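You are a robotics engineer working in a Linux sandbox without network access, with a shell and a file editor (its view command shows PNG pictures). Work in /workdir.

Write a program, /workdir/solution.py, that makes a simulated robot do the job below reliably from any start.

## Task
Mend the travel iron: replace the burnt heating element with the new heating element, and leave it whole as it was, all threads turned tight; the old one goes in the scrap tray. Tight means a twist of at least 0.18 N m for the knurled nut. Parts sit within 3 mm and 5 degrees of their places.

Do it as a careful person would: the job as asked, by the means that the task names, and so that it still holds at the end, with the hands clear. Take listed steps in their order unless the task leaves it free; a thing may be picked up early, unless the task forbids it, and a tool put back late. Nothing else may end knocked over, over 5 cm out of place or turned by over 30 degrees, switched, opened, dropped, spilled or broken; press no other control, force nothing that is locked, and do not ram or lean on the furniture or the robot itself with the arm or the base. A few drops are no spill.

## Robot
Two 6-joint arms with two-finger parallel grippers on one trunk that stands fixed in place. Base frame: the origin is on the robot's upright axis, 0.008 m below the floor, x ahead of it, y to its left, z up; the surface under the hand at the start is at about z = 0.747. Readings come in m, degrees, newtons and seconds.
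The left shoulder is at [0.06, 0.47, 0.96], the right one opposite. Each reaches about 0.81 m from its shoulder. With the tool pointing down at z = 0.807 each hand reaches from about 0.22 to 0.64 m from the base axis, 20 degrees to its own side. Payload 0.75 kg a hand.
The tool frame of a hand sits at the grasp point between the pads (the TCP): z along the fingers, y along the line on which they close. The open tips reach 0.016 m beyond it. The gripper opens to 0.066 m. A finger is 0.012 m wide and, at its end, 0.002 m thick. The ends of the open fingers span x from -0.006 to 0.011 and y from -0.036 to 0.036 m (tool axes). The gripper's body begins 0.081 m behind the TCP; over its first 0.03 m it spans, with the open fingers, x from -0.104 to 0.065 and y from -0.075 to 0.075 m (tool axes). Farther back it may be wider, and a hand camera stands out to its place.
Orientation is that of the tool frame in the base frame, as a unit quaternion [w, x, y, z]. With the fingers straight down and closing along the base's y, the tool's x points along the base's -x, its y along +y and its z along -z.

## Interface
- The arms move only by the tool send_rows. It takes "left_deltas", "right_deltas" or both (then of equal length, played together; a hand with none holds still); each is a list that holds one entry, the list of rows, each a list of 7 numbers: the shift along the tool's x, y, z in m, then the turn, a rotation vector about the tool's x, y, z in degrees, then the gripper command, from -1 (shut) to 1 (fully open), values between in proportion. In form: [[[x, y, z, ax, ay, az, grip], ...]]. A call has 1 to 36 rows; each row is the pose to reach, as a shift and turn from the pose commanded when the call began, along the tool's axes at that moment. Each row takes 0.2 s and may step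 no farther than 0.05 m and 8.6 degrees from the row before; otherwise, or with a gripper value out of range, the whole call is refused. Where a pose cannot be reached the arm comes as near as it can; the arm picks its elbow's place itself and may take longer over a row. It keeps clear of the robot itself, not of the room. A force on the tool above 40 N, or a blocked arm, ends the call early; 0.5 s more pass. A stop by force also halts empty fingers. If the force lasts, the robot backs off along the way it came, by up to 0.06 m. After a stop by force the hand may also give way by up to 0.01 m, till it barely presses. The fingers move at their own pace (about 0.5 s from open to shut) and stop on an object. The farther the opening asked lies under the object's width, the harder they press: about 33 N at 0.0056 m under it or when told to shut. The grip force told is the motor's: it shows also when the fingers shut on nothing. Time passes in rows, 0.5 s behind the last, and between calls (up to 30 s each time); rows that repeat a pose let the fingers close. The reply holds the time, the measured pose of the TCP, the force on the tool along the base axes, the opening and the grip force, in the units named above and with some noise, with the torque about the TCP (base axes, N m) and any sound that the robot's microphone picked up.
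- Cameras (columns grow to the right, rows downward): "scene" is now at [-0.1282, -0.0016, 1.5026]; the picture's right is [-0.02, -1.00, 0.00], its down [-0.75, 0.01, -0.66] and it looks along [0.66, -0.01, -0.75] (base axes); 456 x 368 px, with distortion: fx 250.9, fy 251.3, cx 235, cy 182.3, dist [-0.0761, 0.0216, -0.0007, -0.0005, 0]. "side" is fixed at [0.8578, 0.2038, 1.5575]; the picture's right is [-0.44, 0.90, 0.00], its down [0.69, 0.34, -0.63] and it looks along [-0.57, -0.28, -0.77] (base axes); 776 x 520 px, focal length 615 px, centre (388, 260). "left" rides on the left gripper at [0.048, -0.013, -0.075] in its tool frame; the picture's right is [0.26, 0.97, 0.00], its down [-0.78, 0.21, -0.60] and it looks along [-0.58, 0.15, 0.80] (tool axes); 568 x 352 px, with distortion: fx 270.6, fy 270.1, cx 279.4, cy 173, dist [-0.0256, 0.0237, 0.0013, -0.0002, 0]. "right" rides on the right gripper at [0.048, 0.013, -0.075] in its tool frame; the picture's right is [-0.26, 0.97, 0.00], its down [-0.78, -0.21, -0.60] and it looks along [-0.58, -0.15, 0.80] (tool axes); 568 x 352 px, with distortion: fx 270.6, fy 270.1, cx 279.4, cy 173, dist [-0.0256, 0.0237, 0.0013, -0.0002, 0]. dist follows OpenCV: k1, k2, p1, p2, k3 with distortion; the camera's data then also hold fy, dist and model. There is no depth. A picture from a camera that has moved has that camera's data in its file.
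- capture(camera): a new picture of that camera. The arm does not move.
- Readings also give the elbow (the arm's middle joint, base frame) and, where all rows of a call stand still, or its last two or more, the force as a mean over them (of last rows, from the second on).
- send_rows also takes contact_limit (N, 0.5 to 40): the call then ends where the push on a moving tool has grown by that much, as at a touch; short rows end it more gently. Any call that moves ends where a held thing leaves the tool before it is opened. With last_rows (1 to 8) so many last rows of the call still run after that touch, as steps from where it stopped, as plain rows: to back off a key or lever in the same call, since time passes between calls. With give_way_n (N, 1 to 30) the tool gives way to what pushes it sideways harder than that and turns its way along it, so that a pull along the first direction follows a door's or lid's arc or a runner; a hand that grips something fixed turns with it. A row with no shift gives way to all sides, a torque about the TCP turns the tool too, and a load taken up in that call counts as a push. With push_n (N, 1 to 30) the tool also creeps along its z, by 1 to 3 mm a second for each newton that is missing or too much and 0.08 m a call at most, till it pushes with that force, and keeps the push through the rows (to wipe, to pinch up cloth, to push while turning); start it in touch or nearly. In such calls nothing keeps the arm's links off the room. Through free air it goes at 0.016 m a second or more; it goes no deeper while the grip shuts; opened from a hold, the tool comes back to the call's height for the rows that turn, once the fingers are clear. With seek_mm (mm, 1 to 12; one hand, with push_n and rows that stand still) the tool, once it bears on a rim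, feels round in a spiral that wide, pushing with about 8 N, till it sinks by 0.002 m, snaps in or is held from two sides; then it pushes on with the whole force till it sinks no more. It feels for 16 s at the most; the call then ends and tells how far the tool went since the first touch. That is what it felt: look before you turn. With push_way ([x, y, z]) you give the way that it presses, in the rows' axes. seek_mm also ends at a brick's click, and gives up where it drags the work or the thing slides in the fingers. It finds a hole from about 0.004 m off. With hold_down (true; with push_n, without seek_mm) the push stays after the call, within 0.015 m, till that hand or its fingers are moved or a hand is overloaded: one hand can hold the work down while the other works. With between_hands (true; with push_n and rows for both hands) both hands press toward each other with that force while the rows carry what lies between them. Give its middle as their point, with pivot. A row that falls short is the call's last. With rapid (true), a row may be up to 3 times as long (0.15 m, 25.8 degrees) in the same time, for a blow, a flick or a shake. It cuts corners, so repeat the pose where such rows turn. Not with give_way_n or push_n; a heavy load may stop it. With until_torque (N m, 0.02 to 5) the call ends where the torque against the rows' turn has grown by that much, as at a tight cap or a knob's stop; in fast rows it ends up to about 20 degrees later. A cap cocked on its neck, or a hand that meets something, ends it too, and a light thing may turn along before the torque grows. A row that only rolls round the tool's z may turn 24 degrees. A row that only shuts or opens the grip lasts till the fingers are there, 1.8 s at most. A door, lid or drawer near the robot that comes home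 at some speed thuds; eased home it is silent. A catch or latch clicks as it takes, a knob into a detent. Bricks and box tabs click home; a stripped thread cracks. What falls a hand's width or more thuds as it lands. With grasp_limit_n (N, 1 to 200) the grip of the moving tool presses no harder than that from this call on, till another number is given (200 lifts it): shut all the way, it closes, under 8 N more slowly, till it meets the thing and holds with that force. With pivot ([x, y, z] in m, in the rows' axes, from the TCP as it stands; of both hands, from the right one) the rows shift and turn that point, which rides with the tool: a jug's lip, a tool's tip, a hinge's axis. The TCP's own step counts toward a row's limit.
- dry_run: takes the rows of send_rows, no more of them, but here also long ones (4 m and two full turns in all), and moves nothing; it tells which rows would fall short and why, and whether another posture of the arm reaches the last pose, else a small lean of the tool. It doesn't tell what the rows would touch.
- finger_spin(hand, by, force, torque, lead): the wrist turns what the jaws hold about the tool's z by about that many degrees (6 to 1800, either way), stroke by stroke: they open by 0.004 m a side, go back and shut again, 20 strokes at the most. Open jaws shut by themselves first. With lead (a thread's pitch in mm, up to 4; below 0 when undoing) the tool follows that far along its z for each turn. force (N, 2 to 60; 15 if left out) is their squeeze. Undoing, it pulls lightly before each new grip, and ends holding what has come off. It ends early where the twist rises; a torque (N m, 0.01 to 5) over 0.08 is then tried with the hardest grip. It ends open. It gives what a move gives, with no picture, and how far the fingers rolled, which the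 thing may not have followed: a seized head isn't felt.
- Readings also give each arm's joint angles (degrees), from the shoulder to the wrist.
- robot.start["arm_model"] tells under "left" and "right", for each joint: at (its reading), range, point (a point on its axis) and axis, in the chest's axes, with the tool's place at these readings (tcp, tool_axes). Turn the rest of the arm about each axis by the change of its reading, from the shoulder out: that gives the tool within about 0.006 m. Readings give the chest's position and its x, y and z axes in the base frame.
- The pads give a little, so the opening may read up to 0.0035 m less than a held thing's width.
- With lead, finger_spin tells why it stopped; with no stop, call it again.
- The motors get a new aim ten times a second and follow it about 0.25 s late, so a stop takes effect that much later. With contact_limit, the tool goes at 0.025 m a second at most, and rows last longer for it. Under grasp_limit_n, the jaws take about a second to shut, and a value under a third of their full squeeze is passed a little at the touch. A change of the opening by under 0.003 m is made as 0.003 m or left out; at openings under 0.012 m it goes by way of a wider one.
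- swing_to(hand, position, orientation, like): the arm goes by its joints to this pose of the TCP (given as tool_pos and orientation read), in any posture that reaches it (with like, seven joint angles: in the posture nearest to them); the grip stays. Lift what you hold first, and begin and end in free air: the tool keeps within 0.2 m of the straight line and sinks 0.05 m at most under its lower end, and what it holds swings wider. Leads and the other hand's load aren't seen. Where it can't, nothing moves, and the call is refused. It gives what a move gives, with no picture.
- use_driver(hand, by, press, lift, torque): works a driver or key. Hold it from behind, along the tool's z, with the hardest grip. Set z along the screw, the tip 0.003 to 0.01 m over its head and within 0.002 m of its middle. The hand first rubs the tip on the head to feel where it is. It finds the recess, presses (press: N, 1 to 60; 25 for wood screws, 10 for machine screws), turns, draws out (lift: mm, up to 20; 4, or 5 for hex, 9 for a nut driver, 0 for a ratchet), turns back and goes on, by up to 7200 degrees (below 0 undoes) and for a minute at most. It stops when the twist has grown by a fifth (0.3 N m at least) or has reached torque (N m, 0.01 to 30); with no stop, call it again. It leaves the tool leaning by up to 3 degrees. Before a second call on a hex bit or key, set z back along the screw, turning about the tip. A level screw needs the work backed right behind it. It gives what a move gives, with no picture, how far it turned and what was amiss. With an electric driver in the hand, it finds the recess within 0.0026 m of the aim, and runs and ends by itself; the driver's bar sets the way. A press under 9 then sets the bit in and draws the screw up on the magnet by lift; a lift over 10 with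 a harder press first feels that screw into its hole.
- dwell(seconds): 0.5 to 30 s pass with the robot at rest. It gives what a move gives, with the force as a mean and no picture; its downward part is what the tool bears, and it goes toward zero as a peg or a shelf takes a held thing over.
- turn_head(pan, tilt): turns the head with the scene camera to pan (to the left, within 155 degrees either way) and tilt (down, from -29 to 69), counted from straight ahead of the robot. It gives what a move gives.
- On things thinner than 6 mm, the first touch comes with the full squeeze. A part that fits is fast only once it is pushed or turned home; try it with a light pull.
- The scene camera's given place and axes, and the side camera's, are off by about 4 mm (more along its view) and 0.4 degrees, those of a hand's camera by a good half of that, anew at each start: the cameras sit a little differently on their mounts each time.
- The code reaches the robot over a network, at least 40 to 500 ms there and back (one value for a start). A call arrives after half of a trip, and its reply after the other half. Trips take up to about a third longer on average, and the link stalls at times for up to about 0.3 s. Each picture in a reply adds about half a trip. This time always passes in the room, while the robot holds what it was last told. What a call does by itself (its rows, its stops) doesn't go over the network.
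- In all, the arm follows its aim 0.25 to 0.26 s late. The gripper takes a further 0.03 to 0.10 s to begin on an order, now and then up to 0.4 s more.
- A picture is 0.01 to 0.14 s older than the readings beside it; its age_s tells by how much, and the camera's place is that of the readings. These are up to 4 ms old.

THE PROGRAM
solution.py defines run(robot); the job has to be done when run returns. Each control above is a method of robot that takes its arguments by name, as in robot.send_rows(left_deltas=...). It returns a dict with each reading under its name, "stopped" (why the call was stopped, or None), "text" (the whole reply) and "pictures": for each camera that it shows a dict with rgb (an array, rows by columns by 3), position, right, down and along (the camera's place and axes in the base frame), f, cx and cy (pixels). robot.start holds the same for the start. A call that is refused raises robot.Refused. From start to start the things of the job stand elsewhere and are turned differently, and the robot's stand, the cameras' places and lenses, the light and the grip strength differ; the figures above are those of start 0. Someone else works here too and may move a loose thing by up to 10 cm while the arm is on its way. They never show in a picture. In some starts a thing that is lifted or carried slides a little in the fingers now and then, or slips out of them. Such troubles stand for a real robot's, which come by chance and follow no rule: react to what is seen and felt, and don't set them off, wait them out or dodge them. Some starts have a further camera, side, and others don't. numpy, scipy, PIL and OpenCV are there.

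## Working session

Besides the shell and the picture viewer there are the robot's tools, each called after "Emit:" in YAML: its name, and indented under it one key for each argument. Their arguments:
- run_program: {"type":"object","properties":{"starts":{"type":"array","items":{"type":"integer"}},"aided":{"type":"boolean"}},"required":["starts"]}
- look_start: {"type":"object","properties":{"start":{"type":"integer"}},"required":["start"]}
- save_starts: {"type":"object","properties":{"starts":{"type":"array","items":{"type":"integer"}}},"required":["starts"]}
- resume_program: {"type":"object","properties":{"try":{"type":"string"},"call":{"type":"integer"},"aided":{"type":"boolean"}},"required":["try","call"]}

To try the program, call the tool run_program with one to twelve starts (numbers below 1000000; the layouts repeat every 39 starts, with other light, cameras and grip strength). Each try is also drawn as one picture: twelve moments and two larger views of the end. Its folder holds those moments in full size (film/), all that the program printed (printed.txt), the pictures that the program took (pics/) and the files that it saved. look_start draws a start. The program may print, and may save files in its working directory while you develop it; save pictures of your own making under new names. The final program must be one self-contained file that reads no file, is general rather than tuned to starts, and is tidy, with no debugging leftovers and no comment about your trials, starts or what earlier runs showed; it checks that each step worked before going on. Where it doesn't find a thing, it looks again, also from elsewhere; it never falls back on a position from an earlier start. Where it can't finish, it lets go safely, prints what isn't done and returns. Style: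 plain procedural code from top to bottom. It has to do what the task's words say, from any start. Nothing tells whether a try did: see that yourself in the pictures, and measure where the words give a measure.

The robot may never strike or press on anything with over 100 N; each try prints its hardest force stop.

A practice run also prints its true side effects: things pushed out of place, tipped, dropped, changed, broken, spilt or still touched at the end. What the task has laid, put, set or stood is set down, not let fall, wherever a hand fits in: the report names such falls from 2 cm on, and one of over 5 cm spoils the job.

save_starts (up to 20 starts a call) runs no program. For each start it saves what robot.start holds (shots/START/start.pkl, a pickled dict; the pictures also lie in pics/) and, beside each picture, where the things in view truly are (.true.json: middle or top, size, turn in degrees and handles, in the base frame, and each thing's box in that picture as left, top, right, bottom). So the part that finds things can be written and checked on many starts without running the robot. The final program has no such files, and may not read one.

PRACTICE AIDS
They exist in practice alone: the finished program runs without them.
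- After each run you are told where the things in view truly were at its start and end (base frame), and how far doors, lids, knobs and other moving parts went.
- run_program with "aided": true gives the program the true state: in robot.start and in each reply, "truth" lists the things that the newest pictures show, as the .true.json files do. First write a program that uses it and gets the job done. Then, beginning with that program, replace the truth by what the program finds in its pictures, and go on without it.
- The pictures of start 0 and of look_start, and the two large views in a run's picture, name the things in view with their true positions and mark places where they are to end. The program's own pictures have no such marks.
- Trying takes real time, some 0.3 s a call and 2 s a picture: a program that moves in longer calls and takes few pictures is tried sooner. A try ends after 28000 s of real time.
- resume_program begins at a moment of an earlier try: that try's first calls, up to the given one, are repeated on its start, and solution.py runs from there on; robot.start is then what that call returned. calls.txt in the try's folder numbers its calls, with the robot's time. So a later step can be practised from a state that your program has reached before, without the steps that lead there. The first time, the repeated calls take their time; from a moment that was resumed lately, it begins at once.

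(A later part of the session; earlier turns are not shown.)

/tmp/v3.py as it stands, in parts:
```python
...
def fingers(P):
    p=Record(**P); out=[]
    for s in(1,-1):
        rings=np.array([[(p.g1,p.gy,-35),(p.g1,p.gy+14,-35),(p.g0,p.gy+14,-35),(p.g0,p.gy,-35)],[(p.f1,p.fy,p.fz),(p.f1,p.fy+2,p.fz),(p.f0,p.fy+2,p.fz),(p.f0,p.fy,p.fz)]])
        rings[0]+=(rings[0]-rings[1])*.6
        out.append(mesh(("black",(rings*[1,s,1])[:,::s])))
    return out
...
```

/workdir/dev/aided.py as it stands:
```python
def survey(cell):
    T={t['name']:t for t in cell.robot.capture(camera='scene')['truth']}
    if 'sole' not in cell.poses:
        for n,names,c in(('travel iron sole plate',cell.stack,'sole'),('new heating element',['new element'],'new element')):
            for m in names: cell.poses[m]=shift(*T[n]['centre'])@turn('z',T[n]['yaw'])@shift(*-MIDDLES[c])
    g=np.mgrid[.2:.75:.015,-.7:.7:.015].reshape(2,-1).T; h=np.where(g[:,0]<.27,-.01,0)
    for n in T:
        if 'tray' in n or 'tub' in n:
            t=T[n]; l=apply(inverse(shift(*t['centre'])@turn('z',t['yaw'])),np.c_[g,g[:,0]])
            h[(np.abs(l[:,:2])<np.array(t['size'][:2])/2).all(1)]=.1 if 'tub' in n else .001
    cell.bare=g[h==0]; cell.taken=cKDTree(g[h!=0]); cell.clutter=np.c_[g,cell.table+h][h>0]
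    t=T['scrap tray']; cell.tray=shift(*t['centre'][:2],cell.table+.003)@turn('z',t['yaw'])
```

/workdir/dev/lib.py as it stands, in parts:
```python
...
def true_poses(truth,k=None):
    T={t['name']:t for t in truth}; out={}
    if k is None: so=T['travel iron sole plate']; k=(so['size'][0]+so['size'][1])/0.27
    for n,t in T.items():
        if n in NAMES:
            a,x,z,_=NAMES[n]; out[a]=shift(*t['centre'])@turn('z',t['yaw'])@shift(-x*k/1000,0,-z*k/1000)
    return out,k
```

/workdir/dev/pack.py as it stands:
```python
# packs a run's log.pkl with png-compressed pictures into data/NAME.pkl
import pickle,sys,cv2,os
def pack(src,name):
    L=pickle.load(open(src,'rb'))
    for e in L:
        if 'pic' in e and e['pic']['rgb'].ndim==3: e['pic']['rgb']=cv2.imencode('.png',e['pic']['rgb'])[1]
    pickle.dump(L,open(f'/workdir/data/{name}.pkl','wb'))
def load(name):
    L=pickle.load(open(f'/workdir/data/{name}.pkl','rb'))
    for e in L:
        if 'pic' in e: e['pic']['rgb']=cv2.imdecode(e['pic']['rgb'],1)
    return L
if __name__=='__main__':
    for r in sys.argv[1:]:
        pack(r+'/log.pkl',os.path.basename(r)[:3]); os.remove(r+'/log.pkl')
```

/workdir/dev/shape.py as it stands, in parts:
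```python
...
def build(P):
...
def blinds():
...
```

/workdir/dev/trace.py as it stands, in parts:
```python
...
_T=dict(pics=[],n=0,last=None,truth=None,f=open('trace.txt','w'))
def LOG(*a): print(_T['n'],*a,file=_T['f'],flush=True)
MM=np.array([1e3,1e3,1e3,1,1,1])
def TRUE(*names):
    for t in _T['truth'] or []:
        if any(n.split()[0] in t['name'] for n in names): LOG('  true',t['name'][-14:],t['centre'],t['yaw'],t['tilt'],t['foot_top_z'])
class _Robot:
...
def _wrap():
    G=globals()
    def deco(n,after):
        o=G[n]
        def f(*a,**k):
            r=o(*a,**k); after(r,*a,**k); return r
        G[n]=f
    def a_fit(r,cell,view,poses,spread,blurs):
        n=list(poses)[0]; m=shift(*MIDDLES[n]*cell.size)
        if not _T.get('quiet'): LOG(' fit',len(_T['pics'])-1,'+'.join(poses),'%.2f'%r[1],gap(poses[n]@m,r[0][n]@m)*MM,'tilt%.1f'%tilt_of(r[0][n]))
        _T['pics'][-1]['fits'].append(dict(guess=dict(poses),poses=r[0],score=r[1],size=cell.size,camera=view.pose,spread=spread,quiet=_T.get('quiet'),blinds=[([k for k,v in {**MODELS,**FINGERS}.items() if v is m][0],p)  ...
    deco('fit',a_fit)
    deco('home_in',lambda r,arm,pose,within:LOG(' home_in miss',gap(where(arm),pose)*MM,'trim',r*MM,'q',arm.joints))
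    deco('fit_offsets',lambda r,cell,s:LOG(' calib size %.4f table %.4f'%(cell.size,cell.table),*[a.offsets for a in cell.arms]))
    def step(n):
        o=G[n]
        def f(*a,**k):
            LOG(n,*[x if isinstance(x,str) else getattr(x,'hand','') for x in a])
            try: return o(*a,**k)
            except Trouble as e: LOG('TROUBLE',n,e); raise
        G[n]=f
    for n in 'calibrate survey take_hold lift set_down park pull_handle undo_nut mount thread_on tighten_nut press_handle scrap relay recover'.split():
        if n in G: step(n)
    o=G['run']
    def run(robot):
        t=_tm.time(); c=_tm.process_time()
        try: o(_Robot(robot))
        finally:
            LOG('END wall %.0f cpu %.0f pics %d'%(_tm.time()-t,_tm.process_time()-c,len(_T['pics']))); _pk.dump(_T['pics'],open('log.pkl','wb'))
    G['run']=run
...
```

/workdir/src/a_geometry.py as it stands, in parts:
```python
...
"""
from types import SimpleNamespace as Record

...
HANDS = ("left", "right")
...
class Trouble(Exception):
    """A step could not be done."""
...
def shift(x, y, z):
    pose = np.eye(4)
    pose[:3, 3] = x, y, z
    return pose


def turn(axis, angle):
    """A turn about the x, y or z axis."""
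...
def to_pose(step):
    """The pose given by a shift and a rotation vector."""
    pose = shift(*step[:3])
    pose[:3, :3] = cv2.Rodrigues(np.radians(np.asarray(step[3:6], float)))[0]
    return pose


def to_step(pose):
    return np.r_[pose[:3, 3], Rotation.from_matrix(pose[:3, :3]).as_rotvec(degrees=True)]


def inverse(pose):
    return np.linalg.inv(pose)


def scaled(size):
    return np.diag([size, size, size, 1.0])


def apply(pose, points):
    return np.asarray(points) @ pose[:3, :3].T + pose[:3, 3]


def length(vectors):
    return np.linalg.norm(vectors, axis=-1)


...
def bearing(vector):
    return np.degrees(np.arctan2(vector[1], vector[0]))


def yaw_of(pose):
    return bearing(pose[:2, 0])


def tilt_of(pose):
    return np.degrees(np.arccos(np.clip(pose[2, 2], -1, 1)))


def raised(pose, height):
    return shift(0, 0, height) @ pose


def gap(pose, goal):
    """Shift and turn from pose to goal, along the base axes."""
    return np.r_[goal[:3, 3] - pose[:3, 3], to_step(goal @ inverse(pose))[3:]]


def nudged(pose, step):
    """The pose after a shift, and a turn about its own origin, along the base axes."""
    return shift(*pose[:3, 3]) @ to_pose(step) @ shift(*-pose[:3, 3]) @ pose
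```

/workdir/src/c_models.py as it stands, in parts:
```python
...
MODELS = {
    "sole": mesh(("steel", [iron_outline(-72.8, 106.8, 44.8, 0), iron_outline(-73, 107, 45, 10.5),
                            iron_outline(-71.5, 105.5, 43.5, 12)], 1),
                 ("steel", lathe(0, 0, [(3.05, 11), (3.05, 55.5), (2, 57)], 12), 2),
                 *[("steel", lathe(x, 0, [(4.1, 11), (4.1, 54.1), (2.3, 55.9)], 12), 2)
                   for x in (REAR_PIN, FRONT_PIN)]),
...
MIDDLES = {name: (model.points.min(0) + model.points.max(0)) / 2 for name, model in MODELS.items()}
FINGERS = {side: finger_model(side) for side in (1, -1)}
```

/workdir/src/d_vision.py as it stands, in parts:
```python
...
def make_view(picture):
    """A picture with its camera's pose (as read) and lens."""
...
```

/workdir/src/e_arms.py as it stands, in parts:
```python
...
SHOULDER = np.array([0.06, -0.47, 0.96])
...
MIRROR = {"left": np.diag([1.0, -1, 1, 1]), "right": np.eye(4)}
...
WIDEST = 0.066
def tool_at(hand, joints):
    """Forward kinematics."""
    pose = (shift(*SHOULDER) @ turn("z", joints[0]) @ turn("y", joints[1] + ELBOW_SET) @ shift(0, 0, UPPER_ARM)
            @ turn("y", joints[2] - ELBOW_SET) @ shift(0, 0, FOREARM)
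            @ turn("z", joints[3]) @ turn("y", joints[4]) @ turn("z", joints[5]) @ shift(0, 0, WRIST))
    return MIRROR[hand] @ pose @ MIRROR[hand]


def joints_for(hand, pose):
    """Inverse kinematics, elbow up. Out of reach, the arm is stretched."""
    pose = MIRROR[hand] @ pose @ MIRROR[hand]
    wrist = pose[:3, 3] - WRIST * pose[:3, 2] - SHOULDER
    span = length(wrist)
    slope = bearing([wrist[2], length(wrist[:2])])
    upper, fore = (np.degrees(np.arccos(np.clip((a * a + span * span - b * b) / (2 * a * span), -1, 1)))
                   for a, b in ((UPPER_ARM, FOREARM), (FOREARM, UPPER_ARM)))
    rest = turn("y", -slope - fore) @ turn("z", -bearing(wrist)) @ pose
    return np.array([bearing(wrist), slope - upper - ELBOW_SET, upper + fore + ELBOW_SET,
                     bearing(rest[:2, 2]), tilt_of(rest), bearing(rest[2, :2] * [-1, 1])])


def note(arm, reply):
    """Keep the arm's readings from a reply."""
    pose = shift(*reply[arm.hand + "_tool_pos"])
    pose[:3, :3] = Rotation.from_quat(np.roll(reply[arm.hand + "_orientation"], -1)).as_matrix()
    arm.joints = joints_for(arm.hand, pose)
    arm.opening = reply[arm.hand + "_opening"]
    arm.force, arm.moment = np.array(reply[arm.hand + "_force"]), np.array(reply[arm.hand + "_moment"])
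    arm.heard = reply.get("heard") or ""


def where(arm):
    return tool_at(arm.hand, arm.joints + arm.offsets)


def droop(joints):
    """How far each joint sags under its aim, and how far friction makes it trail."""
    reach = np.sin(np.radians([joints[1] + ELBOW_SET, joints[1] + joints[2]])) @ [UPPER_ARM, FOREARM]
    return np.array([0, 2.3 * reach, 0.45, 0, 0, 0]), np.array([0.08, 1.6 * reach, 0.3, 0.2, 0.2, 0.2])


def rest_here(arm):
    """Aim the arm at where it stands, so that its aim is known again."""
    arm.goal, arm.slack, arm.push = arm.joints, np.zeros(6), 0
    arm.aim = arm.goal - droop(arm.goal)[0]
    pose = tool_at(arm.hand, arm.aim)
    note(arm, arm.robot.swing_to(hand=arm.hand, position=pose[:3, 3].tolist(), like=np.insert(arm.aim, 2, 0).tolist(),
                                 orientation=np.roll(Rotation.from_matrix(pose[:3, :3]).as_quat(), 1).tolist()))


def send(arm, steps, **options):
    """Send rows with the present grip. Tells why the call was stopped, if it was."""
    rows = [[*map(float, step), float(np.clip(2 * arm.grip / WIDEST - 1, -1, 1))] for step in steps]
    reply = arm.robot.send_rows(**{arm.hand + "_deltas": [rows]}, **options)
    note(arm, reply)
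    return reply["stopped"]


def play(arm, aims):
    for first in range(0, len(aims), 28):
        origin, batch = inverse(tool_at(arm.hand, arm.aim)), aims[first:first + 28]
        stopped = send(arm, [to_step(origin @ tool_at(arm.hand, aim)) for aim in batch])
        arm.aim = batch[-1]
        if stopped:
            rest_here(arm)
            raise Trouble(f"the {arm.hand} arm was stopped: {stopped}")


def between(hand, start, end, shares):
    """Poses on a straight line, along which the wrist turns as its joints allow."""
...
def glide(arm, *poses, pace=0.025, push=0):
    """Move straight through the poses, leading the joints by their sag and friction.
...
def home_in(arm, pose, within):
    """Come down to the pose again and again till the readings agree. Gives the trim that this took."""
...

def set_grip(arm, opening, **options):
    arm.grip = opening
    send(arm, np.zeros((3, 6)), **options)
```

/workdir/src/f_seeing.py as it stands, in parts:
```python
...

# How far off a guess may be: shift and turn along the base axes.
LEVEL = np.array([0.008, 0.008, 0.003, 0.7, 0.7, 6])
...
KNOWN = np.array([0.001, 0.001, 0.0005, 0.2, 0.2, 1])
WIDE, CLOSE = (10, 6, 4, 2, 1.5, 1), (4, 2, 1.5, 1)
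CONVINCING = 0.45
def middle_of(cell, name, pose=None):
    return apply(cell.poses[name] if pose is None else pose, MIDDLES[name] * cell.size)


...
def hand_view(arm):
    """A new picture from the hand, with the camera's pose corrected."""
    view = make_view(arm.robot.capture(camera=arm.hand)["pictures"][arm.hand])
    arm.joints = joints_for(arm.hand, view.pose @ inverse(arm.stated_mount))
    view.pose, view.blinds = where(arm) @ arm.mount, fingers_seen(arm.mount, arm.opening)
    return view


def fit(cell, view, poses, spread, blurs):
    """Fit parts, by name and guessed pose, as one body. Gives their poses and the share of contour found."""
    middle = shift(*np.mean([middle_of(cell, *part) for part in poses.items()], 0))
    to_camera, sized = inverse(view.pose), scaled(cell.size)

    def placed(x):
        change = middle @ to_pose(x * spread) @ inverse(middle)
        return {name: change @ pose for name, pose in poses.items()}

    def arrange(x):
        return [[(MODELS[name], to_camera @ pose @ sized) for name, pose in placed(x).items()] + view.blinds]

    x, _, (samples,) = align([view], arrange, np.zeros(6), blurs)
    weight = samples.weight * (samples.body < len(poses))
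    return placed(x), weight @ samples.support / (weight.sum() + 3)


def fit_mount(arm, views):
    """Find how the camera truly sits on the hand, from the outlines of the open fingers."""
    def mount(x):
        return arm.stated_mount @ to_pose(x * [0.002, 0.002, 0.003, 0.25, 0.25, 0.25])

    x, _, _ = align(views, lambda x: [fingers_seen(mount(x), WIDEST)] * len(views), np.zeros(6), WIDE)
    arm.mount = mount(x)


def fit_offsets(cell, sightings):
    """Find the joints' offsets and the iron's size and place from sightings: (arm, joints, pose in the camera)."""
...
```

```bash
cd /workdir && mkdir -p old && cp -r src old/src1 && python3 - <<'E'
import re
p='src/e_arms.py'; s=open(p).read()
s=s.replace('''    span = length(wrist)
''','''    span = min(length(wrist), 0.6005)
''')
s=s.replace('''def rest_here(arm):
    """Aim the arm at where it stands, so that its aim is known again."""
    arm.goal, arm.slack, arm.push = arm.joints, np.zeros(6), 0
    arm.aim = arm.goal - droop(arm.goal)[0]
''','''def rest_here(arm):
    """In free air, aim the arm at where it stands, so that its aim is known exactly."""
    arm.goal, arm.slack, arm.push, arm.jolted = arm.joints, np.zeros(6), 0, False
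    arm.aim = arm.goal - droop(arm.goal)[0]
''')
s=s.replace('''    note(arm, reply)
    return reply["stopped"]
''','''    note(arm, reply)
    if reply["stopped"]:
        arm.aim, arm.goal, arm.push, arm.jolted = arm.joints, arm.joints, 0, True
    return reply["stopped"]
''')
s=s.replace('''        stopped = send(arm, [to_step(origin @ tool_at(arm.hand, aim)) for aim in batch])
        arm.aim = batch[-1]
        if stopped:
            rest_here(arm)
            raise Trouble(f"the {arm.hand} arm was stopped: {stopped}")
''','''        arm.aim = batch[-1]
        stopped = send(arm, [to_step(origin @ tool_at(arm.hand, aim)) for aim in batch])
        if stopped:
            raise Trouble(stopped)
''')
s=s.replace('''def set_grip(arm, opening, **options):
    arm.grip = opening
    send(arm, np.zeros((3, 6)), **options)
''','''def roll(arm, angle, pace=23, **options):
    """Turn the last joint alone, clockwise as seen along the tool. Tells whether that was stopped."""
    count = int(abs(angle) / pace) + 1
    change = np.eye(6)[5] * angle * MIRROR[arm.hand][1, 1]
    arm.aim, arm.goal = arm.aim + change, arm.goal + change
    return send(arm, [[0, 0, 0, 0, 0, angle * (i + 1) / count] for i in range(count)], **options)


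def set_grip(arm, opening, **options):
    arm.grip = opening
    send(arm, np.zeros((2, 6)), **options)
''')
open(p,'w').write(s)

p='src/f_seeing.py'; s=open(p).read()
a=s.index('# How far off'); b=s.index('WIDE, CLOSE')
s=s[:a]+'''# How far off a guess may be: shift and turn along the base axes or, in the hand, the tool's.
LEVEL = np.array([0.008, 0.008, 0.0002, 0.05, 0.05, 6])
LOOSE = np.array([0.008, 0.008, 0.008, 6, 6, 6])
IN_HAND = np.array([0.002, 0.0007, 0.001, 0.1, 2, 1])
'''+s[b:]
s=s.replace('''def fit(cell, view, poses, spread, blurs):
    """Fit parts, by name and guessed pose, as one body. Gives their poses and the share of contour found."""
    middle = shift(*np.mean([middle_of(cell, *part) for part in poses.items()], 0))
''','''def fit(cell, view, poses, spread, blurs, pivot=None):
    """Fit parts, by name and guessed pose, as one body. Gives their poses and the share of contour found."""
    if pivot is None:
        pivot = shift(*np.mean([middle_of(cell, *part) for part in poses.items()], 0))
''').replace("change = middle @ to_pose(x * spread) @ inverse(middle)","change = pivot @ to_pose(x * spread) @ inverse(pivot)")
s=s.replace('''def fit_mount(''','''def lying(cell, name, spot, attitude):
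    """The part's pose on the table, turned so, with its middle over the spot."""
    sized = attitude @ scaled(cell.size)
    lowest = apply(sized, MODELS[name].points)[:, 2].min()
    return shift(*(spot[:2] - apply(sized, MIDDLES[name])[:2]), cell.table - lowest) @ attitude


def settled(cell, name, pose):
    """The pose flat on the table that this one comes close to, or None."""
    for face in FACES[name]:
        rest = lying(cell, name, middle_of(cell, name, pose), turn("z", yaw_of(pose @ inverse(face))) @ face)
        if length(apply(rest - pose, MODELS[name].points)).max() < 0.005:
            return rest


def see_load(cell, arm):
    """Take a picture and find how the held part sits in the fingers. Gives the view."""
    view, name = hand_view(arm), arm.held
    poses, share = fit(cell, view, {name: where(arm) @ arm.hold}, IN_HAND, WIDE, where(arm) @ shift(0, 0, 0.008))
    if share < CONVINCING:
        raise Trouble(f"the {name} has slid in the fingers")
    arm.hold = inverse(where(arm)) @ poses[name]
    view.blinds.append((MODELS[name], inverse(view.pose) @ poses[name] @ scaled(cell.size)))
    return view


def locate(cell, arm, name, spread=LEVEL):
    """Find a part with the hand's camera, from where the hand is. The iron is found as a whole."""
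    view = see_load(cell, arm) if arm.held else hand_view(arm)
    if name in cell.stack:
        poses, share = fit(cell, view, {part: cell.poses[part] for part in cell.stack}, spread, WIDE)
    else:
        poses, share = fit(cell, view, {name: cell.poses[name]}, LOOSE, WIDE)
        for guess in (cell.poses[name], poses[name]):
            rest = settled(cell, name, guess)
            if rest is not None:
                level, level_share = fit(cell, view, {name: rest}, LEVEL, WIDE)
                if level_share > share - 0.04:
                    poses, share = level, level_share
                    break
    if share < CONVINCING:
        raise Trouble(f"the {name} is not where it was")
    cell.poses.update(poses)
    return view


def fit_mount(''')
open(p,'w').write(s)
p='src/c_models.py'; s=open(p).read()
s=s.replace('''FINGERS = {''','''# The ways in which a part can lie on the table.
FACES = {name: [np.eye(4)] for name in MODELS}
FACES["handle"] += [turn("x", 91), turn("x", -91)]
FACES["nut"] += [turn("y", 90)]
FINGERS = {''')
open(p,'w').write(s)
E
cat > src/g_planning.py <<'E'
# ---------------------------------------------------------------- planning

DOWN = turn("y", 180)
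TIPS = shift(0, 0, 0.016)
LOWEST, HIGHEST = np.array([[-60, -60, 28, -140, 14, -166], [110, 67.5, 165, 140, 120, 166]])
# Balls that cover the open hand: x, y, z and radius in the tool's frame.
HAND = np.array([(4, 35, 4, 8), (4, -35, 4, 8), (2, 42, -20, 16), (2, -42, -20, 16), (0, 50, -55, 26),
                 (0, -50, -55, 26), (48, 0, -85, 25), (0, 42, -112, 38), (0, -42, -112, 38), (-72, 0, -112, 36),
                 (0, 0, -150, 45), (0, 0, -200, 50)]) / 1000
# Where the fingertips take each part (x, z), and how wide it is there.
GRIPS = {"handle": (0.0045, 0.081, 0.025), "nut": (0, 0.046, 0.026), "hood": (0.018, 0.0335, 0.032),
         "burnt element": (0.012, 0.0135, 0.056), "new element": (0.012, 0.0135, 0.056)}


def shoulder_of(arm):
    return apply(MIRROR[arm.hand], SHOULDER)


def nearest_arm(cell, point):
    return min(cell.arms, key=lambda arm: length(point[:2] - shoulder_of(arm)[:2]))


def other_arm(cell, arm):
    return cell.arms[arm is cell.arms[0]]


def in_reach(arm, pose):
    joints = joints_for(arm.hand, pose)
    return bool(((joints > LOWEST) & (joints < HIGHEST)).all())


def cloud(cell, name, pose):
    """Points all over a part."""
    model = MODELS[name]
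    return apply(pose @ scaled(cell.size), np.vstack([model.points, model.points[model.faces].mean(1)])[::3])


def obstacles(cell, but=()):
    """What stands on the table, as points to look up."""
    carried = [arm.held for arm in cell.arms]
    return cKDTree(np.vstack([cell.clutter] + [cloud(cell, name, pose) for name, pose in cell.poses.items()
                                               if name not in but and name not in carried]))


def hand_balls(pose, opening):
    inward = np.sign(HAND[:, 1]) * (HAND[:, 2] > -0.06) * (WIDEST - opening) / 2
    return apply(pose, HAND[:, :3] - np.outer(inward, [0, 1, 0])), HAND[:, 3]


def room_for_hand(cell, things, pose, opening=WIDEST):
    """The hand's least distance from the things, the table and the robot's shoulder beam."""
    balls, radius = hand_balls(pose, opening)
    beam = np.maximum(balls[:, 0] - 0.175, balls[:, 2] - 0.835)
    table = np.where(radius > 0.02, balls[:, 2] - cell.table, 1)
    return (np.min([things.query(balls)[0], beam, table], 0) - radius).min()


def travel(cell, arm, pose):
    """Go to the pose, as high over the things as the hand and its load need."""
    if arm.jolted:
        rest_here(arm)
    start, things = tool_at(arm.hand, arm.goal + arm.offsets), obstacles(cell)
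    load = cloud(cell, arm.held, arm.hold)[::3] if arm.held else apply(TIPS, HAND[:2, :3])
    for level in np.arange(min(start[2, 3], pose[2, 3]), 2, 0.015):
        ends = [raised(end, max(0, level - end[2, 3])) for end in (start, pose)]
        if level > cell.table + 0.2 or all(
                min(room_for_hand(cell, things, step), things.query(apply(step, load))[0].min(),
                    apply(step, load)[:, 2].min() - cell.table) > 0.022
                for step in between(arm.hand, *ends, np.linspace(0, 1, 25))):
            return glide(arm, *ends, pose, pace=0.02 if arm.held else 0.027)


def go_home(cell, arm):
    """Take the arm aside, out of the other's way and out of the head's view."""
    home = MIRROR[arm.hand] @ shift(0.3, -0.58, 1.03) @ turn("z", -25) @ DOWN @ MIRROR[arm.hand]
    if length(gap(where(arm), home)[:3]) > 0.03:
        arm.grip = WIDEST
        travel(cell, arm, home)


def vantage(cell, arm, point, distance, roll, aside=False):
    """A pose from which the hand's camera sees the point, between the fingers or beside its load.

    The last joint is as near to roll as can be.
    """
    ray = np.array([0.62 if arm.hand == "left" else -0.62, -0.33, 1] if aside else [0, -0.1, 1])
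    seen = apply(arm.mount, ray / length(ray) * distance)
    outward = turn("z", bearing(point - shoulder_of(arm)))
    things, choices = obstacles(cell), []
    for lean in range(0, 60, 10):
        for spin in range(0, 360, 15):
            pose = shift(*point) @ outward @ turn("y", -lean) @ turn("z", spin) @ DOWN @ shift(*-seen)
            if in_reach(arm, pose) and room_for_hand(cell, things, pose) > 0.022:
                choices.append((abs(joints_for(arm.hand, pose)[5] - roll) + 3 * lean, pose))
    if not choices and distance < 0.45:
        return vantage(cell, arm, point, distance + 0.03, roll, aside)
    if not choices:
        raise Trouble(f"the {arm.hand} hand can't get a view of {point.round(2)}")
    return min(choices, key=lambda choice: choice[0])[1]


def opening_for(cell, name):
    return min(GRIPS[name][2] * cell.size + 0.018, WIDEST)


def grasps(cell, name):
    """Poses of the tool in the part's frame, the upright ones first."""
    x, z, _ = np.array(GRIPS[name]) * cell.size
    tips = [shift(x, 0, z + abs(lean) / 12000) @ turn("y", lean) for lean in (0, 12, -12, 24, -24, 36, -36)]
    if name == "nut":
        tips = [tips[0] @ turn("z", spin) for spin in range(0, 180, 30)]
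        tips += [shift(0, 0, z + 0.005) @ turn("y", lean) @ shift(0, 0, -0.003) for lean in (45, -45)]
    if name == "handle":
        tips += [shift(x, 0, 0.094 * cell.size) @ turn("x", lean) @ shift(0, 0, -0.004) for lean in (70, -70)]
    return [tip @ turn("z", spin) @ DOWN @ inverse(TIPS) for tip in tips for spin in (0, 180)]


def strain(arm, pose):
    """How awkward a pose is: leaning, near the wrist's stop or at arm's length."""
    joints = joints_for(arm.hand, pose)
    return tilt_of(pose @ DOWN) + abs(joints[5]) / 20 + max(0, 55 - joints[2])


def ways_to_grasp(cell, things, name, place, among):
    """Those (arm, grasp) pairs that work with the part at this place."""
    def works(arm, pose):
        return (tilt_of(pose @ DOWN) < 75 and in_reach(arm, pose) and in_reach(arm, raised(pose, 0.06))
                and room_for_hand(cell, things, pose, opening_for(cell, name)) > 0.004)

    return [(arm, grasp) for arm, grasp in among if works(arm, place @ grasp)]


def free_places(cell, name, near):
    """Poses in which the part would stand on bare table, clear of all else, the roomiest and nearest first."""
    own = cloud(cell, name, lying(cell, name, np.zeros(2), np.eye(4)))[::4]
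    parts = cKDTree(np.vstack([cloud(cell, *part) for part in cell.poses.items() if part[0] != name])[:, :2])
    spots = cell.bare[np.argsort(length(cell.bare - near[:2]))[:900]]
    for margin in (0.055, 0.04, 0.025):
        for spot in spots[(parts.query(spots)[0] > margin) & (cell.taken.query(spots)[0] > margin / 2)]:
            for yaw in range(0, 360, 20):
                ground = apply(turn("z", yaw), own)[:, :2] + spot
                if cell.taken.query(ground)[0].min() > margin / 2 and parts.query(ground)[0].min() > margin:
                    yield lying(cell, name, spot, turn("z", yaw))


def plan_move(cell, name, goals):
    """The arm, grasp and place for carrying the part to one of the goals, or to a stop from which that can be done."""
    start, things = cell.poses[name], obstacles(cell, but=cell.stack + [name])
    every = [(arm, grasp) for arm in cell.arms for grasp in grasps(cell, name)]
    first = ways_to_grasp(cell, things if name in cell.stack else obstacles(cell, but=[name]), name, start, every)
    last = [way for goal in goals for way in ways_to_grasp(cell, things, name, goal, every)]

    def moves(place):
        return [Record(arm=arm, grasp=grasp, place=place, strain=strain(arm, start @ grasp) + strain(arm, place @ grasp))
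                for arm, grasp in ways_to_grasp(cell, things, name, place, first)]

    direct = [move for goal in goals for move in moves(goal)]
    stops = []
    if first and last and not any(strain(move.arm, move.place @ move.grasp) < 30 for move in direct):
        for place in free_places(cell, name, np.array([0.33, 0.0])):
            onward = [strain(arm, place @ grasp) + min(strain(arm, goal @ grasp) for goal in goals)
                      for arm, grasp in ways_to_grasp(cell, things, name, place, last)]
            stops += [(move.strain + min(onward), move) for move in moves(place) if onward]
            if len(stops) > 150:
                break
    if not direct and not stops:
        raise Trouble(f"there is no way to carry the {name}")
    return min([(move.strain, move) for move in direct] + [(cost + 20, move) for cost, move in stops],
               key=lambda choice: choice[0])[1]


def plan_pull(cell):
    """The arm and grasp for the handle, and the other hand's pose for pressing on the hood, in the iron's frame."""
    iron, things, choices = cell.poses["sole"], obstacles(cell, but=("sole", "hood", "burnt element")), []
    worker = nearest_arm(cell, iron[:3, 3])
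    helper = other_arm(cell, worker)
    pulls = ways_to_grasp(cell, obstacles(cell, cell.stack), "handle", iron, [(worker, g) for g in grasps(cell, "handle")])
    outward = bearing(iron[:3, 3] - shoulder_of(helper))
    for (x, y, penalty), veer, lean, spin in product(
            ((0.083, 0, 0), (0, 0.03, 0), (0, -0.03, 0), (-0.06, 0.028, 10), (-0.06, -0.028, 10)),
            (0, 20, -20, 40, -40), (35, 45, 55, 62), (0, 90, 180, 270)):
        pose = (shift(*apply(iron, np.array([x, y, 0.033]) * cell.size)) @ turn("z", outward + veer)
                @ turn("y", -lean) @ turn("z", spin) @ DOWN @ inverse(TIPS))
        if in_reach(helper, pose) and room_for_hand(cell, things, pose, 0.012) > 0.005:
            balls, radius = hand_balls(pose, 0.012)
            for _, grasp in pulls:
                apart = (length(balls - hand_balls(iron @ grasp, 0.025)[0][:, None]) - radius - radius[:, None]).min()
                choices.append((penalty + abs(veer) / 4 + strain(helper, pose) / 2 + strain(worker, iron @ grasp)
                                + 3000 * max(0, 0.02 - apart), grasp, inverse(iron) @ pose))
    if not choices:
        raise Trouble("the hands can't both reach the iron")
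    return worker, *min(choices, key=lambda choice: choice[0])[1:]


E
cat > src/h_handling.py <<'E'
# ---------------------------------------------------------------- handling

# How high over its seat a part is when it meets the pins' tips.
ENTRY = {"burnt element": 0.045, "new element": 0.045, "hood": 0.029, "nut": 0.015, "handle": 0.0135}


def look_at(cell, arm, name, distance, roll, spread=LEVEL):
    go_home(cell, other_arm(cell, arm))
    if not arm.held:
        arm.grip = WIDEST
    travel(cell, arm, vantage(cell, arm, middle_of(cell, name), distance, roll, aside=bool(arm.held)))
    return locate(cell, arm, name, spread)


def calibrate(cell, name):
    """Look at the iron from several sides with each hand, to learn the arms' errors and the iron's size."""
    sightings, worker = [], nearest_arm(cell, middle_of(cell, name))
    for arm in (other_arm(cell, worker), worker):
        views = []
        for distance, roll in ((0.3, -40), (0.22, -130), (0.2, 0), (0.22, 130), (0.3, 50)):
            views.append(look_at(cell, arm, name, distance, roll, LOOSE))
            sightings.append((arm, arm.joints, inverse(views[-1].pose) @ cell.poses["sole"]))
        fit_mount(arm, views)
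    fit_offsets(cell, sightings)


def close_on(cell, arm, name):
    set_grip(arm, 0)
    if not -0.008 < arm.opening - GRIPS[name][2] * cell.size < 0.004:
        raise Trouble(f"the fingers missed the {name}")


def take_hold(cell, arm, name, grasp):
    """Close the fingers on a part, after a last look at it."""
    def tool(height):
        return raised(cell.poses[name] @ grasp, height)

    go_home(cell, other_arm(cell, arm))
    arm.grip = WIDEST
    travel(cell, arm, tool(0.055))
    locate(cell, arm, name)
    arm.grip = opening_for(cell, name)
    glide(arm, tool(0.03), pace=0.012)
    trim = home_in(arm, tool(0.018), 0.001)
    glide(arm, nudged(tool(0), trim), pace=0.004)
    if gap(tool(0), where(arm))[2] > 0.006:
        raise Trouble(f"the fingers met something on their way to the {name}")
    close_on(cell, arm, name)
    arm.hold = inverse(where(arm)) @ cell.poses[name]


def lift(cell, arm, name):
    """Lift the part in the fingers clear of the table or the pins."""
    height = 0.03
    if name in cell.stack:
        cell.stack.remove(name)
        height = ENTRY[name] * cell.size + 0.015 - height_over_seat(cell, arm)
    arm.held = name
    glide(arm, raised(where(arm), height), pace=0.005)
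    see_load(cell, arm)


def height_over_seat(cell, arm):
    return (inverse(cell.poses["sole"]) @ where(arm) @ arm.hold)[2, 3]


def let_go(cell, arm):
    if arm.held:
        cell.poses[arm.held], arm.held = where(arm) @ arm.hold, None
    set_grip(arm, min(arm.opening + 0.02, WIDEST))
    glide(arm, raised(where(arm) @ shift(0, 0, -0.025), 0.002), raised(where(arm) @ shift(0, 0, -0.03), 0.03), pace=0.01)


def set_down(cell, arm, place):
    """Lower the held part till its place bears it, and see where it has come to lie."""
    name = arm.held
    travel(cell, arm, raised(place, 0.025) @ inverse(arm.hold))
    see_load(cell, arm)
    glide(arm, *[raised(place, height) @ inverse(arm.hold) for height in (0.015, -0.002)], pace=0.004)
    let_go(cell, arm)
    set_grip(arm, WIDEST)
    cell.poses[name] = place
    locate(cell, arm, name)


def park(cell, arm):
    """Stand the held part on the table, on the arm's side of the iron."""
    things, iron = obstacles(cell), cell.poses["sole"][:3, 3]
    for place in free_places(cell, arm.held, iron + 0.35 * (shoulder_of(arm) - iron)):
        if (ways_to_grasp(cell, things, arm.held, place, [(arm, inverse(arm.hold))])
                and length(place[:2, 3] - shoulder_of(arm)[:2]) < 0.56):
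            return set_down(cell, arm, place)
    raise Trouble(f"there is no room to put the {arm.held} down")


def fetch(cell, name, goals):
    """Pick the part up for one of the goals, changing hands on the table if need be. Gives the arm and the goal."""
    for _ in range(4):
        move = plan_move(cell, name, goals)
        take_hold(cell, move.arm, name, move.grasp)
        lift(cell, move.arm, name)
        if any(move.place is goal for goal in goals):
            return move.arm, move.place
        set_down(cell, move.arm, move.place)
    raise Trouble(f"the {name} doesn't get within reach")


def pull_handle(cell):
    """Pull the handle off its pins while the other hand holds the iron down."""
    worker, grasp, press = plan_pull(cell)
    helper = other_arm(cell, worker)
    take_hold(cell, worker, "handle", grasp)
    spot = cell.poses["sole"] @ press
    ready = raised(spot @ shift(0, 0, -0.07), 0.012)
    helper.grip = 0.012
    travel(cell, helper, ready)
    glide(helper, raised(spot, 0.012), spot, pace=0.007)
    start = where(worker)
    for pull in range(4, 37, 4):
        glide(helper, spot, push=min(pull + 4, 24))
        glide(worker, raised(start, 0.003), push=-pull)
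        if "pop" in worker.heard or gap(start, where(worker))[2] > 0.006:
            break
    glide(worker, raised(start, 0.025), pace=0.004)
    glide(helper, raised(spot, 0.012))
    glide(helper, ready)
    go_home(cell, helper)
    return worker


def over_stud(cell, arm, height, spin):
    """The tool's pose for a nut that high above its seat, spin degrees clockwise from the wrist's middle."""
    pose = cell.poses["sole"] @ shift(0, 0, height) @ grasps(cell, "nut")[0]
    return pose @ turn("z", spin - joints_for(arm.hand, pose)[5] * MIRROR[arm.hand][1, 1])


def grip_nut(cell, arm, height, spin):
    """With the open fingers round or over the nut, wind the wrist back and take a new grip."""
    roll(arm, spin - (arm.goal + arm.offsets)[5] * MIRROR[arm.hand][1, 1])
    cell.poses["nut"] = raised(cell.poses["sole"], height)
    locate(cell, arm, "sole")
    home_in(arm, over_stud(cell, arm, height, spin), 0.001)
    close_on(cell, arm, "nut")
    arm.hold = inverse(grasps(cell, "nut")[0])


def undo_nut(cell):
    """Unscrew the nut stroke by stroke, till it follows a light pull."""
    arm = nearest_arm(cell, middle_of(cell, "nut"))
    look_at(cell, arm, "nut", 0.19, 150 * MIRROR[arm.hand][1, 1])
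    arm.grip = opening_for(cell, "nut")
    travel(cell, arm, over_stud(cell, arm, 0.03, 150))
    for stroke in range(14):
        grip_nut(cell, arm, min(0.001 + stroke * 0.0008, 0.008), 155)
        roll(arm, -310)
        start = where(arm)
        TRUE('nut', 'sole')
        if stroke > 3:
            glide(arm, raised(start, 0.008), pace=0.004)
            LOG('try', gap(start, where(arm)) * MM)
            if gap(start, where(arm))[2] > 0.004:
                return arm
            glide(arm, start)
        set_grip(arm, opening_for(cell, "nut"))
        glide(arm, raised(start, 0.02))
    raise Trouble("the nut doesn't come off")


def take_off(cell, name):
    if name in cell.stack and name != "hood":
        arm = pull_handle(cell) if name == "handle" else undo_nut(cell)
        lift(cell, arm, name)
    else:
        arm, _ = fetch(cell, name, [cell.poses["sole"]])
    park(cell, arm)


def scrap(cell, name):
    foot = shift(-MIDDLES[name][0] * cell.size, 0, -0.012 * cell.size)
    set_down(cell, *fetch(cell, name, [cell.tray @ turn("z", spin) @ foot for spin in (0, 180)]))


def put_on(cell, name):
    arm, _ = fetch(cell, name, [cell.poses["sole"]])
    entry = ENTRY[name] * cell.size

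    def tool(height):
        return cell.poses["sole"] @ shift(0, 0, height) @ inverse(arm.hold)

    def seen():
        return to_step(inverse(cell.poses["sole"]) @ where(arm) @ arm.hold) * MM

    if name == "nut":
        arm.hold = arm.hold @ turn("z", -155 - joints_for(arm.hand, tool(0))[5] * MIRROR[arm.hand][1, 1])
    look_at(cell, arm, "sole", 0.22, joints_for(arm.hand, tool(0))[5])
    travel(cell, arm, tool(entry + 0.02))
    see_load(cell, arm)
    trim = home_in(arm, tool(entry + 0.004), 0.0006)
    hand_view(arm)
    TRUE(name, 'sole')
    for height in np.arange(entry - 0.005, -0.008, -0.006):
        glide(arm, nudged(tool(height), trim), pace=0.002)
        LOG('down to', round(height * 1e3), seen())
        if seen()[2] > height * 1e3 + 8:
            break
    hand_view(arm)
    TRUE(name, 'sole')
    if name == "handle":
        for push in range(5, 36, 5):
            glide(arm, nudged(tool(0), trim), push=push)
            LOG('push', push, seen())
        glide(arm, where(arm))
    if name == "nut":
        roll(arm, 310)
        glide(arm, where(arm))
    let_go(cell, arm)
    cell.stack.append(name)
    cell.poses[name] = cell.poses["sole"]
    hand_view(arm)
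    TRUE(name, 'sole')


def tighten(cell, name):
    arm = nearest_arm(cell, middle_of(cell, "nut"))
    arm.grip = opening_for(cell, "nut")
    travel(cell, arm, over_stud(cell, arm, 0.03, 150))
    for stroke in range(12):
        grip_nut(cell, arm, max(0.0065 - stroke * 0.0008, 0), -155)
        for i in range(3):
            stopped = roll(arm, 103, 10, until_torque=0.15)
            TRUE(name, 'sole')
            if stopped:
                break
        start = where(arm)
        set_grip(arm, opening_for(cell, "nut"))
        glide(arm, raised(start, 0.02))
        if stopped:
            return


E
cat > src/j_job.py <<'E'
# ---------------------------------------------------------------- the job

STEPS = (
    ("measuring the arms against the iron", calibrate, "nut"),
    ("pulling the handle off", take_off, "handle"),
    ("undoing the nut", take_off, "nut"),
    ("lifting the hood off", take_off, "hood"),
    ("putting the burnt element in the scrap tray", scrap, "burnt element"),
    ("fitting the new element", put_on, "new element"),
    ("fitting the hood", put_on, "hood"),
    ("starting the nut on its thread", put_on, "nut"),
    ("turning the nut tight", tighten, "nut"),
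    ("pressing the handle home", put_on, "handle"),
)


def begin(robot):
    cell = Record(robot=robot, arms=[], poses={}, size=1.0, table=0.74,
                  stack=["sole", "burnt element", "hood", "nut", "handle"])
    for hand in HANDS:
        arm = Record(robot=robot, hand=hand, offsets=np.zeros(6), grip=WIDEST, held=None, jolted=True)
        note(arm, robot.start)
        arm.mount = arm.stated_mount = inverse(where(arm)) @ make_view(robot.start["pictures"][hand]).pose
        cell.arms.append(arm)
    survey(cell)
    return cell


def recover(cell, name):
    for arm in cell.arms:
        if arm.opening < 0.06:
            let_go(cell, arm)
    search(cell, name)


def run(robot):
    cell = begin(robot)
    for words, step, name in STEPS:
        for attempt in range(3):
            try:
                step(cell, name)
                break
            except Trouble as trouble:
                recover(cell, name)
        else:
            break
    for arm in cell.arms:
        go_home(cell, arm)
E
sed -i 's/^from types import SimpleNamespace as Record/from itertools import product\nfrom types import SimpleNamespace as Record/; /^OTHER = /d' src/a_geometry.py
cat >> dev/aided.py <<'E'
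def search(cell,name):
    for arm in cell.arms: go_home(cell,arm)
    T={t['name']:t for t in cell.robot.capture(camera='scene')['truth']}
    for n,t in T.items():
        if name.split()[0] in n:
            P=shift(*t['centre'])@turn('z',t['yaw'])@shift(*-MIDDLES[name]*cell.size); LOG('found',t)
            on=length(gap(P,cell.poses['sole'])[:2])<.008
            if on and name not in cell.stack: cell.stack.append(name)
            cell.poses[name]=cell.poses['sole'] if on else P
E
python3 - <<'E'
p='dev/trace.py'; s=open(p).read()
s=s.replace("def a_fit(r,cell,view,poses,spread,blurs):","def a_fit(r,cell,view,poses,spread,blurs,pivot=None):")
s=s.replace("'calibrate survey take_hold lift set_down park pull_handle undo_nut mount thread_on tighten_nut press_handle scrap relay recover'","'survey search take_hold lift set_down park pull_handle undo_nut recover insert'")
s=s.replace('''    o=G['run']
''','''    _T['states']={}
    def top(i,o):
        def f(cell,name):
            st=Record(**{k:v for k,v in vars(cell).items() if k!='robot'}); st.arms=[Record(**{k:v for k,v in vars(a).items() if k!='robot'}) for a in cell.arms]
            _T['states'][_T['n']]=_pk.dumps((i,st)); _pk.dump(_T['states'],open('states.pkl','wb'))
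            LOG('STEP',i,o.__name__,name)
            try: return o(cell,name)
            except Trouble as e: LOG('TROUBLE',e); raise
        return f
    G['STEPS']=[(w,top(i,o),n) for i,(w,o,n) in enumerate(G['STEPS'])]
    if '_RESUME' in G:
        import zlib,base64
        i,st=_pk.loads(zlib.decompress(base64.b64decode(_RESUME[1]))); G['STEPS']=G['STEPS'][i:_RESUME[2]]; _T['n']=_RESUME[0]
        def begin(robot):
            st.robot=robot
            for a in st.arms: a.robot=robot
            return st
        G['begin']=begin
    o=G['run']
''')
s=s.replace('''            try: return o(*a,**k)
            except Trouble as e: LOG('TROUBLE',n,e); raise
''','''            return o(*a,**k)
''')
open(p,'w').write(s)
E
cat > dev/build.py <<'E'
# build.py [extra files] [resume=RUN:CALL[:endstep]]
import glob,sys,pickle,zlib,base64
s=''.join(open(f).read() for f in sorted(glob.glob('/workdir/src/*.py')))
for a in sys.argv[1:]:
    if a.startswith('resume='):
        r,n,*e=a[7:].split(':'); st=pickle.load(open(f'/workdir/runs/{r}/states.pkl','rb'))[int(n)]
        s+='\n_RESUME=(%s,%r,%s)\n'%(n,base64.b64encode(zlib.compress(st)),e[0] if e else None)
for f in sys.argv[1:]:
    if not f.startswith('resume='): s+='\n'+open(f).read()
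open('/workdir/solution.py','w').write(s.rstrip()+'\n')
compile(s,'solution.py','exec'); print(len(s.splitlines()),'lines')
E
python3 dev/build.py dev/aided.py dev/trace.py
```

```text
1222 lines
```

```bash
cd /workdir && cat > dev/offline.py <<'E'
import sys; sys.path.insert(0,'/workdir/dev')
import lib
from lib import *
G=vars(lib)
def truth_of(s):
    T={}
    for f in glob.glob(f'/workdir/shots/{s}/pics/*.true.json'):
        d=json.load(open(f)); d=d if isinstance(d,list) else d.get('things',d)
        for t in d: T[t['name']]=t
    return T
def make_cell(s):
    T=truth_of(s); P,k=true_poses(list(T.values()))
    cell=Record(robot=None,arms=[],poses={},size=k,table=T['travel iron sole plate']['foot_top_z'][0],stack=["sole","burnt element","hood","nut","handle"])
    for n in cell.stack: cell.poses[n]=P['sole']
    cell.poses['new element']=P['new element']
    for h in HANDS:
        home = MIRROR[h] @ shift(0.3, -0.58, 1.03) @ turn("z", -25) @ DOWN @ MIRROR[h]; q=joints_for(h,home)
        st=pickle.load(open(f'/workdir/shots/{s}/start.pkl','rb'))
        a=Record(hand=h,offsets=np.zeros(6),grip=WIDEST,held=None,jolted=False); note(a,st); a.mount=inverse(where(a))@make_view(st['pictures'][h]).pose
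        a.joints=a.goal=a.aim=q; a.slack=np.zeros(6); a.push=0; a.heard='pop'; cell.arms.append(a)
    g=np.mgrid[.2:.75:.015,-.7:.7:.015].reshape(2,-1).T; h=np.where(g[:,0]<.25,-.01,0)
    for n in T:
        if 'tray' in n or 'tub' in n:
            t=T[n]; l=apply(inverse(shift(*t['centre'])@turn('z',t['yaw'])),np.c_[g,g[:,0]])
            h[(np.abs(l[:,:2])<np.array(t['size'][:2])/2).all(1)]=.1 if 'tub' in n else .001
    cell.bare=g[h==0]; cell.taken=cKDTree(g[h!=0]); cell.clutter=np.c_[g,cell.table+h][h>0.01]
    t=T['scrap tray']; cell.tray=shift(*t['centre'][:2],cell.table+.003)@turn('z',t['yaw'])
    return cell
if __name__=='__main__':
    out=[]
    def send(arm,steps,**o):
        arm.joints=arm.goal; arm.opening=max(arm.grip,.025); out[0]+=len(steps)*.2+.8
        P=[np.eye(4)]+[to_pose(s) for s in steps]
        for a,b in zip(P,P[1:]):
            d=to_step(inverse(a)@b)
            if length(d[:3])>.05 or (length(d[3:])>8.6 and length(d[:5])>1e-9) or length(d[3:])>24: out.append('BIGSTEP%s'%d.round(2))
        return 'torque' if 'until_torque' in o else None
    def play2(arm,aims):
        A=np.array(aims)
        if (A[:,4]<8).any() or (abs(A[:,5])>178).any() or (abs(A[:,3])>170).any() or (A[:,1]>72).any(): out.append('PATH%s%s'%(A.min(0).round(),A.max(0).round()))
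        play(arm,aims)
    def pm(cell,name,goals):
        m=plan_move(cell,name,goals); out.append('%s:%s%.0f%s'%(name[:3],m.arm.hand[0],m.strain,'' if any(m.place is g for g in goals) else '>%s'%m.place[:2,3].round(2))); return m
    def pp(cell):
        r=plan_pull(cell); h=other_arm(cell,r[0]); P=cell.poses['sole']@r[2]; out.append('pull:%s lean%.0f el%.0f'%(r[0].hand[0],tilt_of(P@DOWN),joints_for(h.hand,P)[2])); return r
    nop=lambda *a,**k:Record(pose=np.eye(4))
    G.update(send=send,play=play2,locate=nop,see_load=nop,hand_view=nop,fit_mount=nop,fit_offsets=nop,close_on=nop,LOG=nop,TRUE=nop,MM=1,plan_move=pm,plan_pull=pp,find_tray=nop)
    for s in map(int,sys.argv[1:]) if sys.argv[1:] else range(39):
        out[:]=[0]; t=time.time()
        try: cell=make_cell(s)
        except KeyError as e: print(s,'no truth',e); continue
        for w,step,name in STEPS:
            try: step(cell,name)
            except Trouble as e:
                out.append('TROUBLE %s: %s'%(w,e))
                if name=='handle' and name in cell.stack: a=nearest_arm(cell,middle_of(cell,name)); take_hold(cell,a,name,grasps(cell,name)[0]); lift(cell,a,name); park(cell,a)
                else: break
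        print(s,'cpu%.0f t%.0f'%(time.time()-t,out[0]),*out[1:],flush=True)
E
timeout 560 python3 dev/offline.py 2>&1 | cut -c1-250
```

```text
0 cpu2 t484 pull:r lean55 el71 hoo:r2 bur:l18 new:r5 hoo:r7 nut:r14 han:r15
1 cpu2 t532 pull:l lean45 el82 hoo:l19 bur:l10 new:r7>[0.32 0.02] new:l7 hoo:l17 nut:l2 han:l11
2 cpu6 t530 pull:l lean35 el79 hoo:l26 bur:l22 new:r6>[0.33 0.  ] new:l20 hoo:l30 nut:l14 han:l31
3 cpu2 t525 pull:l lean62 el62 hoo:l24 bur:l16 new:r5>[ 0.34 -0.  ] new:l19 hoo:l22 nut:l10 han:l19
4 cpu11 t507 pull:r lean45 el50 hoo:r5 bur:r23>[0.31 0.08] bur:l34 new:r3 hoo:r8 nut:r2 han:r3
5 cpu2 t510 pull:l lean45 el117 hoo:l8 bur:l7 new:r12 hoo:l6 nut:l6 han:l7
6 cpu3 t526 pull:l lean45 el82 hoo:l5 bur:l5 new:r63>[0.47 0.02] new:l37 hoo:l8 nut:l4 han:l5
7 cpu2 t472 pull:l lean45 el99 hoo:l6 bur:l7 new:l70 hoo:l8 nut:l0 han:l5
8 cpu2 t488 pull:l lean62 el60 hoo:l1 bur:l4 new:l15 hoo:l8 nut:l1 han:l1
9 cpu2 t501 pull:l lean45 el95 hoo:l1 bur:l3 new:r49 hoo:l7 nut:l2 han:l7
10 cpu2 t471 pull:l lean45 el77 hoo:l7 bur:l29 new:l56 hoo:l5 nut:l7 han:l8
11 cpu2 t498 pull:l lean45 el111 hoo:l1 bur:l5 new:r8 hoo:l9 nut:l3 han:l4
12 cpu2 t504 pull:l lean45 el75 hoo:l2 bur:l6 new:r2>[ 0.32 -0.01] new:l2 hoo:l2 nut:l4 han:l7
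13 cpu2 t541 pull:l lean45 el78 hoo:l4 bur:l4 new:r12>[ 0.46 -0.07] new:l60 hoo:l8 nut:l5 han:l9
14 cpu2 t477 pull:l lean45 el112 hoo:l9 bur:l7 new:r28 hoo:l6 nut:l6 han:l7
15 cpu2 t498 pull:r lean55 el114 hoo:r1 bur:l10 new:r8 hoo:r7 nut:r7 han:r4
16 cpu2 t484 pull:l lean45 el78 hoo:l5 bur:l51 new:l34 hoo:l6 nut:l3 han:l9
17 cpu2 t521 pull:l lean45 el109 hoo:l2 bur:l4 new:r33 hoo:l9 nut:l2 han:l8
18 cpu2 t526 pull:r lean62 el77 hoo:r8 bur:r5>[0.31 0.03] bur:l4 new:r5 hoo:r8 nut:r3 han:r9
19 cpu2 t521 pull:l lean45 el65 hoo:l8 bur:l7 new:r5>[ 0.31 -0.1 ] new:l31 hoo:l6 nut:l6 han:l5
20 cpu2 t552 pull:l lean55 el50 hoo:l1 bur:l3 new:r48>[0.33 0.  ] new:l1 hoo:l8 nut:l3 han:l7
21 cpu2 t527 pull:l lean45 el101 hoo:l6 bur:l7 new:r57 hoo:l7 nut:l6 han:l7
22 cpu2 t500 pull:r lean62 el105 hoo:r5 bur:l44 new:r5 hoo:r3 nut:r8 han:r9
23 cpu2 t506 pull:l lean35 el90 hoo:l31 bur:l23 new:r55 hoo:l23 nut:l16 han:l25
24 cpu2 t485 pull:l lean45 el109 hoo:l7 bur:l7 new:r33 hoo:l7 nut:l6 han:l4
25 cpu2 t519 pull:r lean55 el80 hoo:r6 bur:l74 new:r8 hoo:r9 nut:r5 han:r9
26 cpu2 t490 pull:l lean45 el90 hoo:l7 bur:l8 new:r6>[ 0.36 -0.01] new:l6 hoo:l7 nut:l6 han:l6
27 cpu2 t487 pull:r lean62 el93 hoo:r3 bur:r18>[0.31 0.08] bur:l4 new:r5 hoo:r2 nut:r5 han:r2
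28 cpu2 t477 pull:l lean45 el98 hoo:l6 bur:l6 new:r49 hoo:l8 nut:l5 han:l9
29 cpu2 t541 pull:l lean45 el89 hoo:l2 bur:l4 new:r2>[ 0.32 -0.08] new:l33 hoo:l9 nut:l4 han:l6
30 cpu10 t530 pull:r lean55 el80 hoo:r1 bur:r2>[0.3  0.02] bur:l4 new:r26 hoo:r6 nut:r6 han:r8
31 cpu2 t530 pull:l lean45 el91 hoo:l1 bur:l4 new:r7>[ 0.31 -0.08] new:l29 hoo:l5 nut:l1 han:l2
32 cpu3 t496 pull:r lean35 el81 hoo:r28 bur:r58>[0.31 0.15] bur:l5 new:r19 hoo:r16 nut:r23 han:r35
33 cpu2 t537 pull:l lean35 el108 hoo:r16 bur:l34 new:r18 hoo:r14 nut:l23 han:l35
34 cpu2 t493 pull:l lean45 el122 hoo:r3 bur:l6 new:r5 hoo:r5 nut:l6 han:l8
35 cpu2 t489 pull:l lean35 el96 hoo:l22 bur:l10 new:r35 hoo:l14 nut:l8 han:l14
36 cpu2 t492 pull:l lean45 el82 hoo:l16 bur:l11 new:r4>[0.31 0.02] new:l10 hoo:l10 nut:l11 han:l15
37 cpu13 t511 pull:r lean62 el79 hoo:r41 bur:r58>[0.33 0.11] bur:l4 new:r22 hoo:r36 nut:r15 han:r35
38 cpu2 t504 pull:l lean45 el115 hoo:l7 bur:l7 new:r17 hoo:l5 nut:l5 han:l8
```

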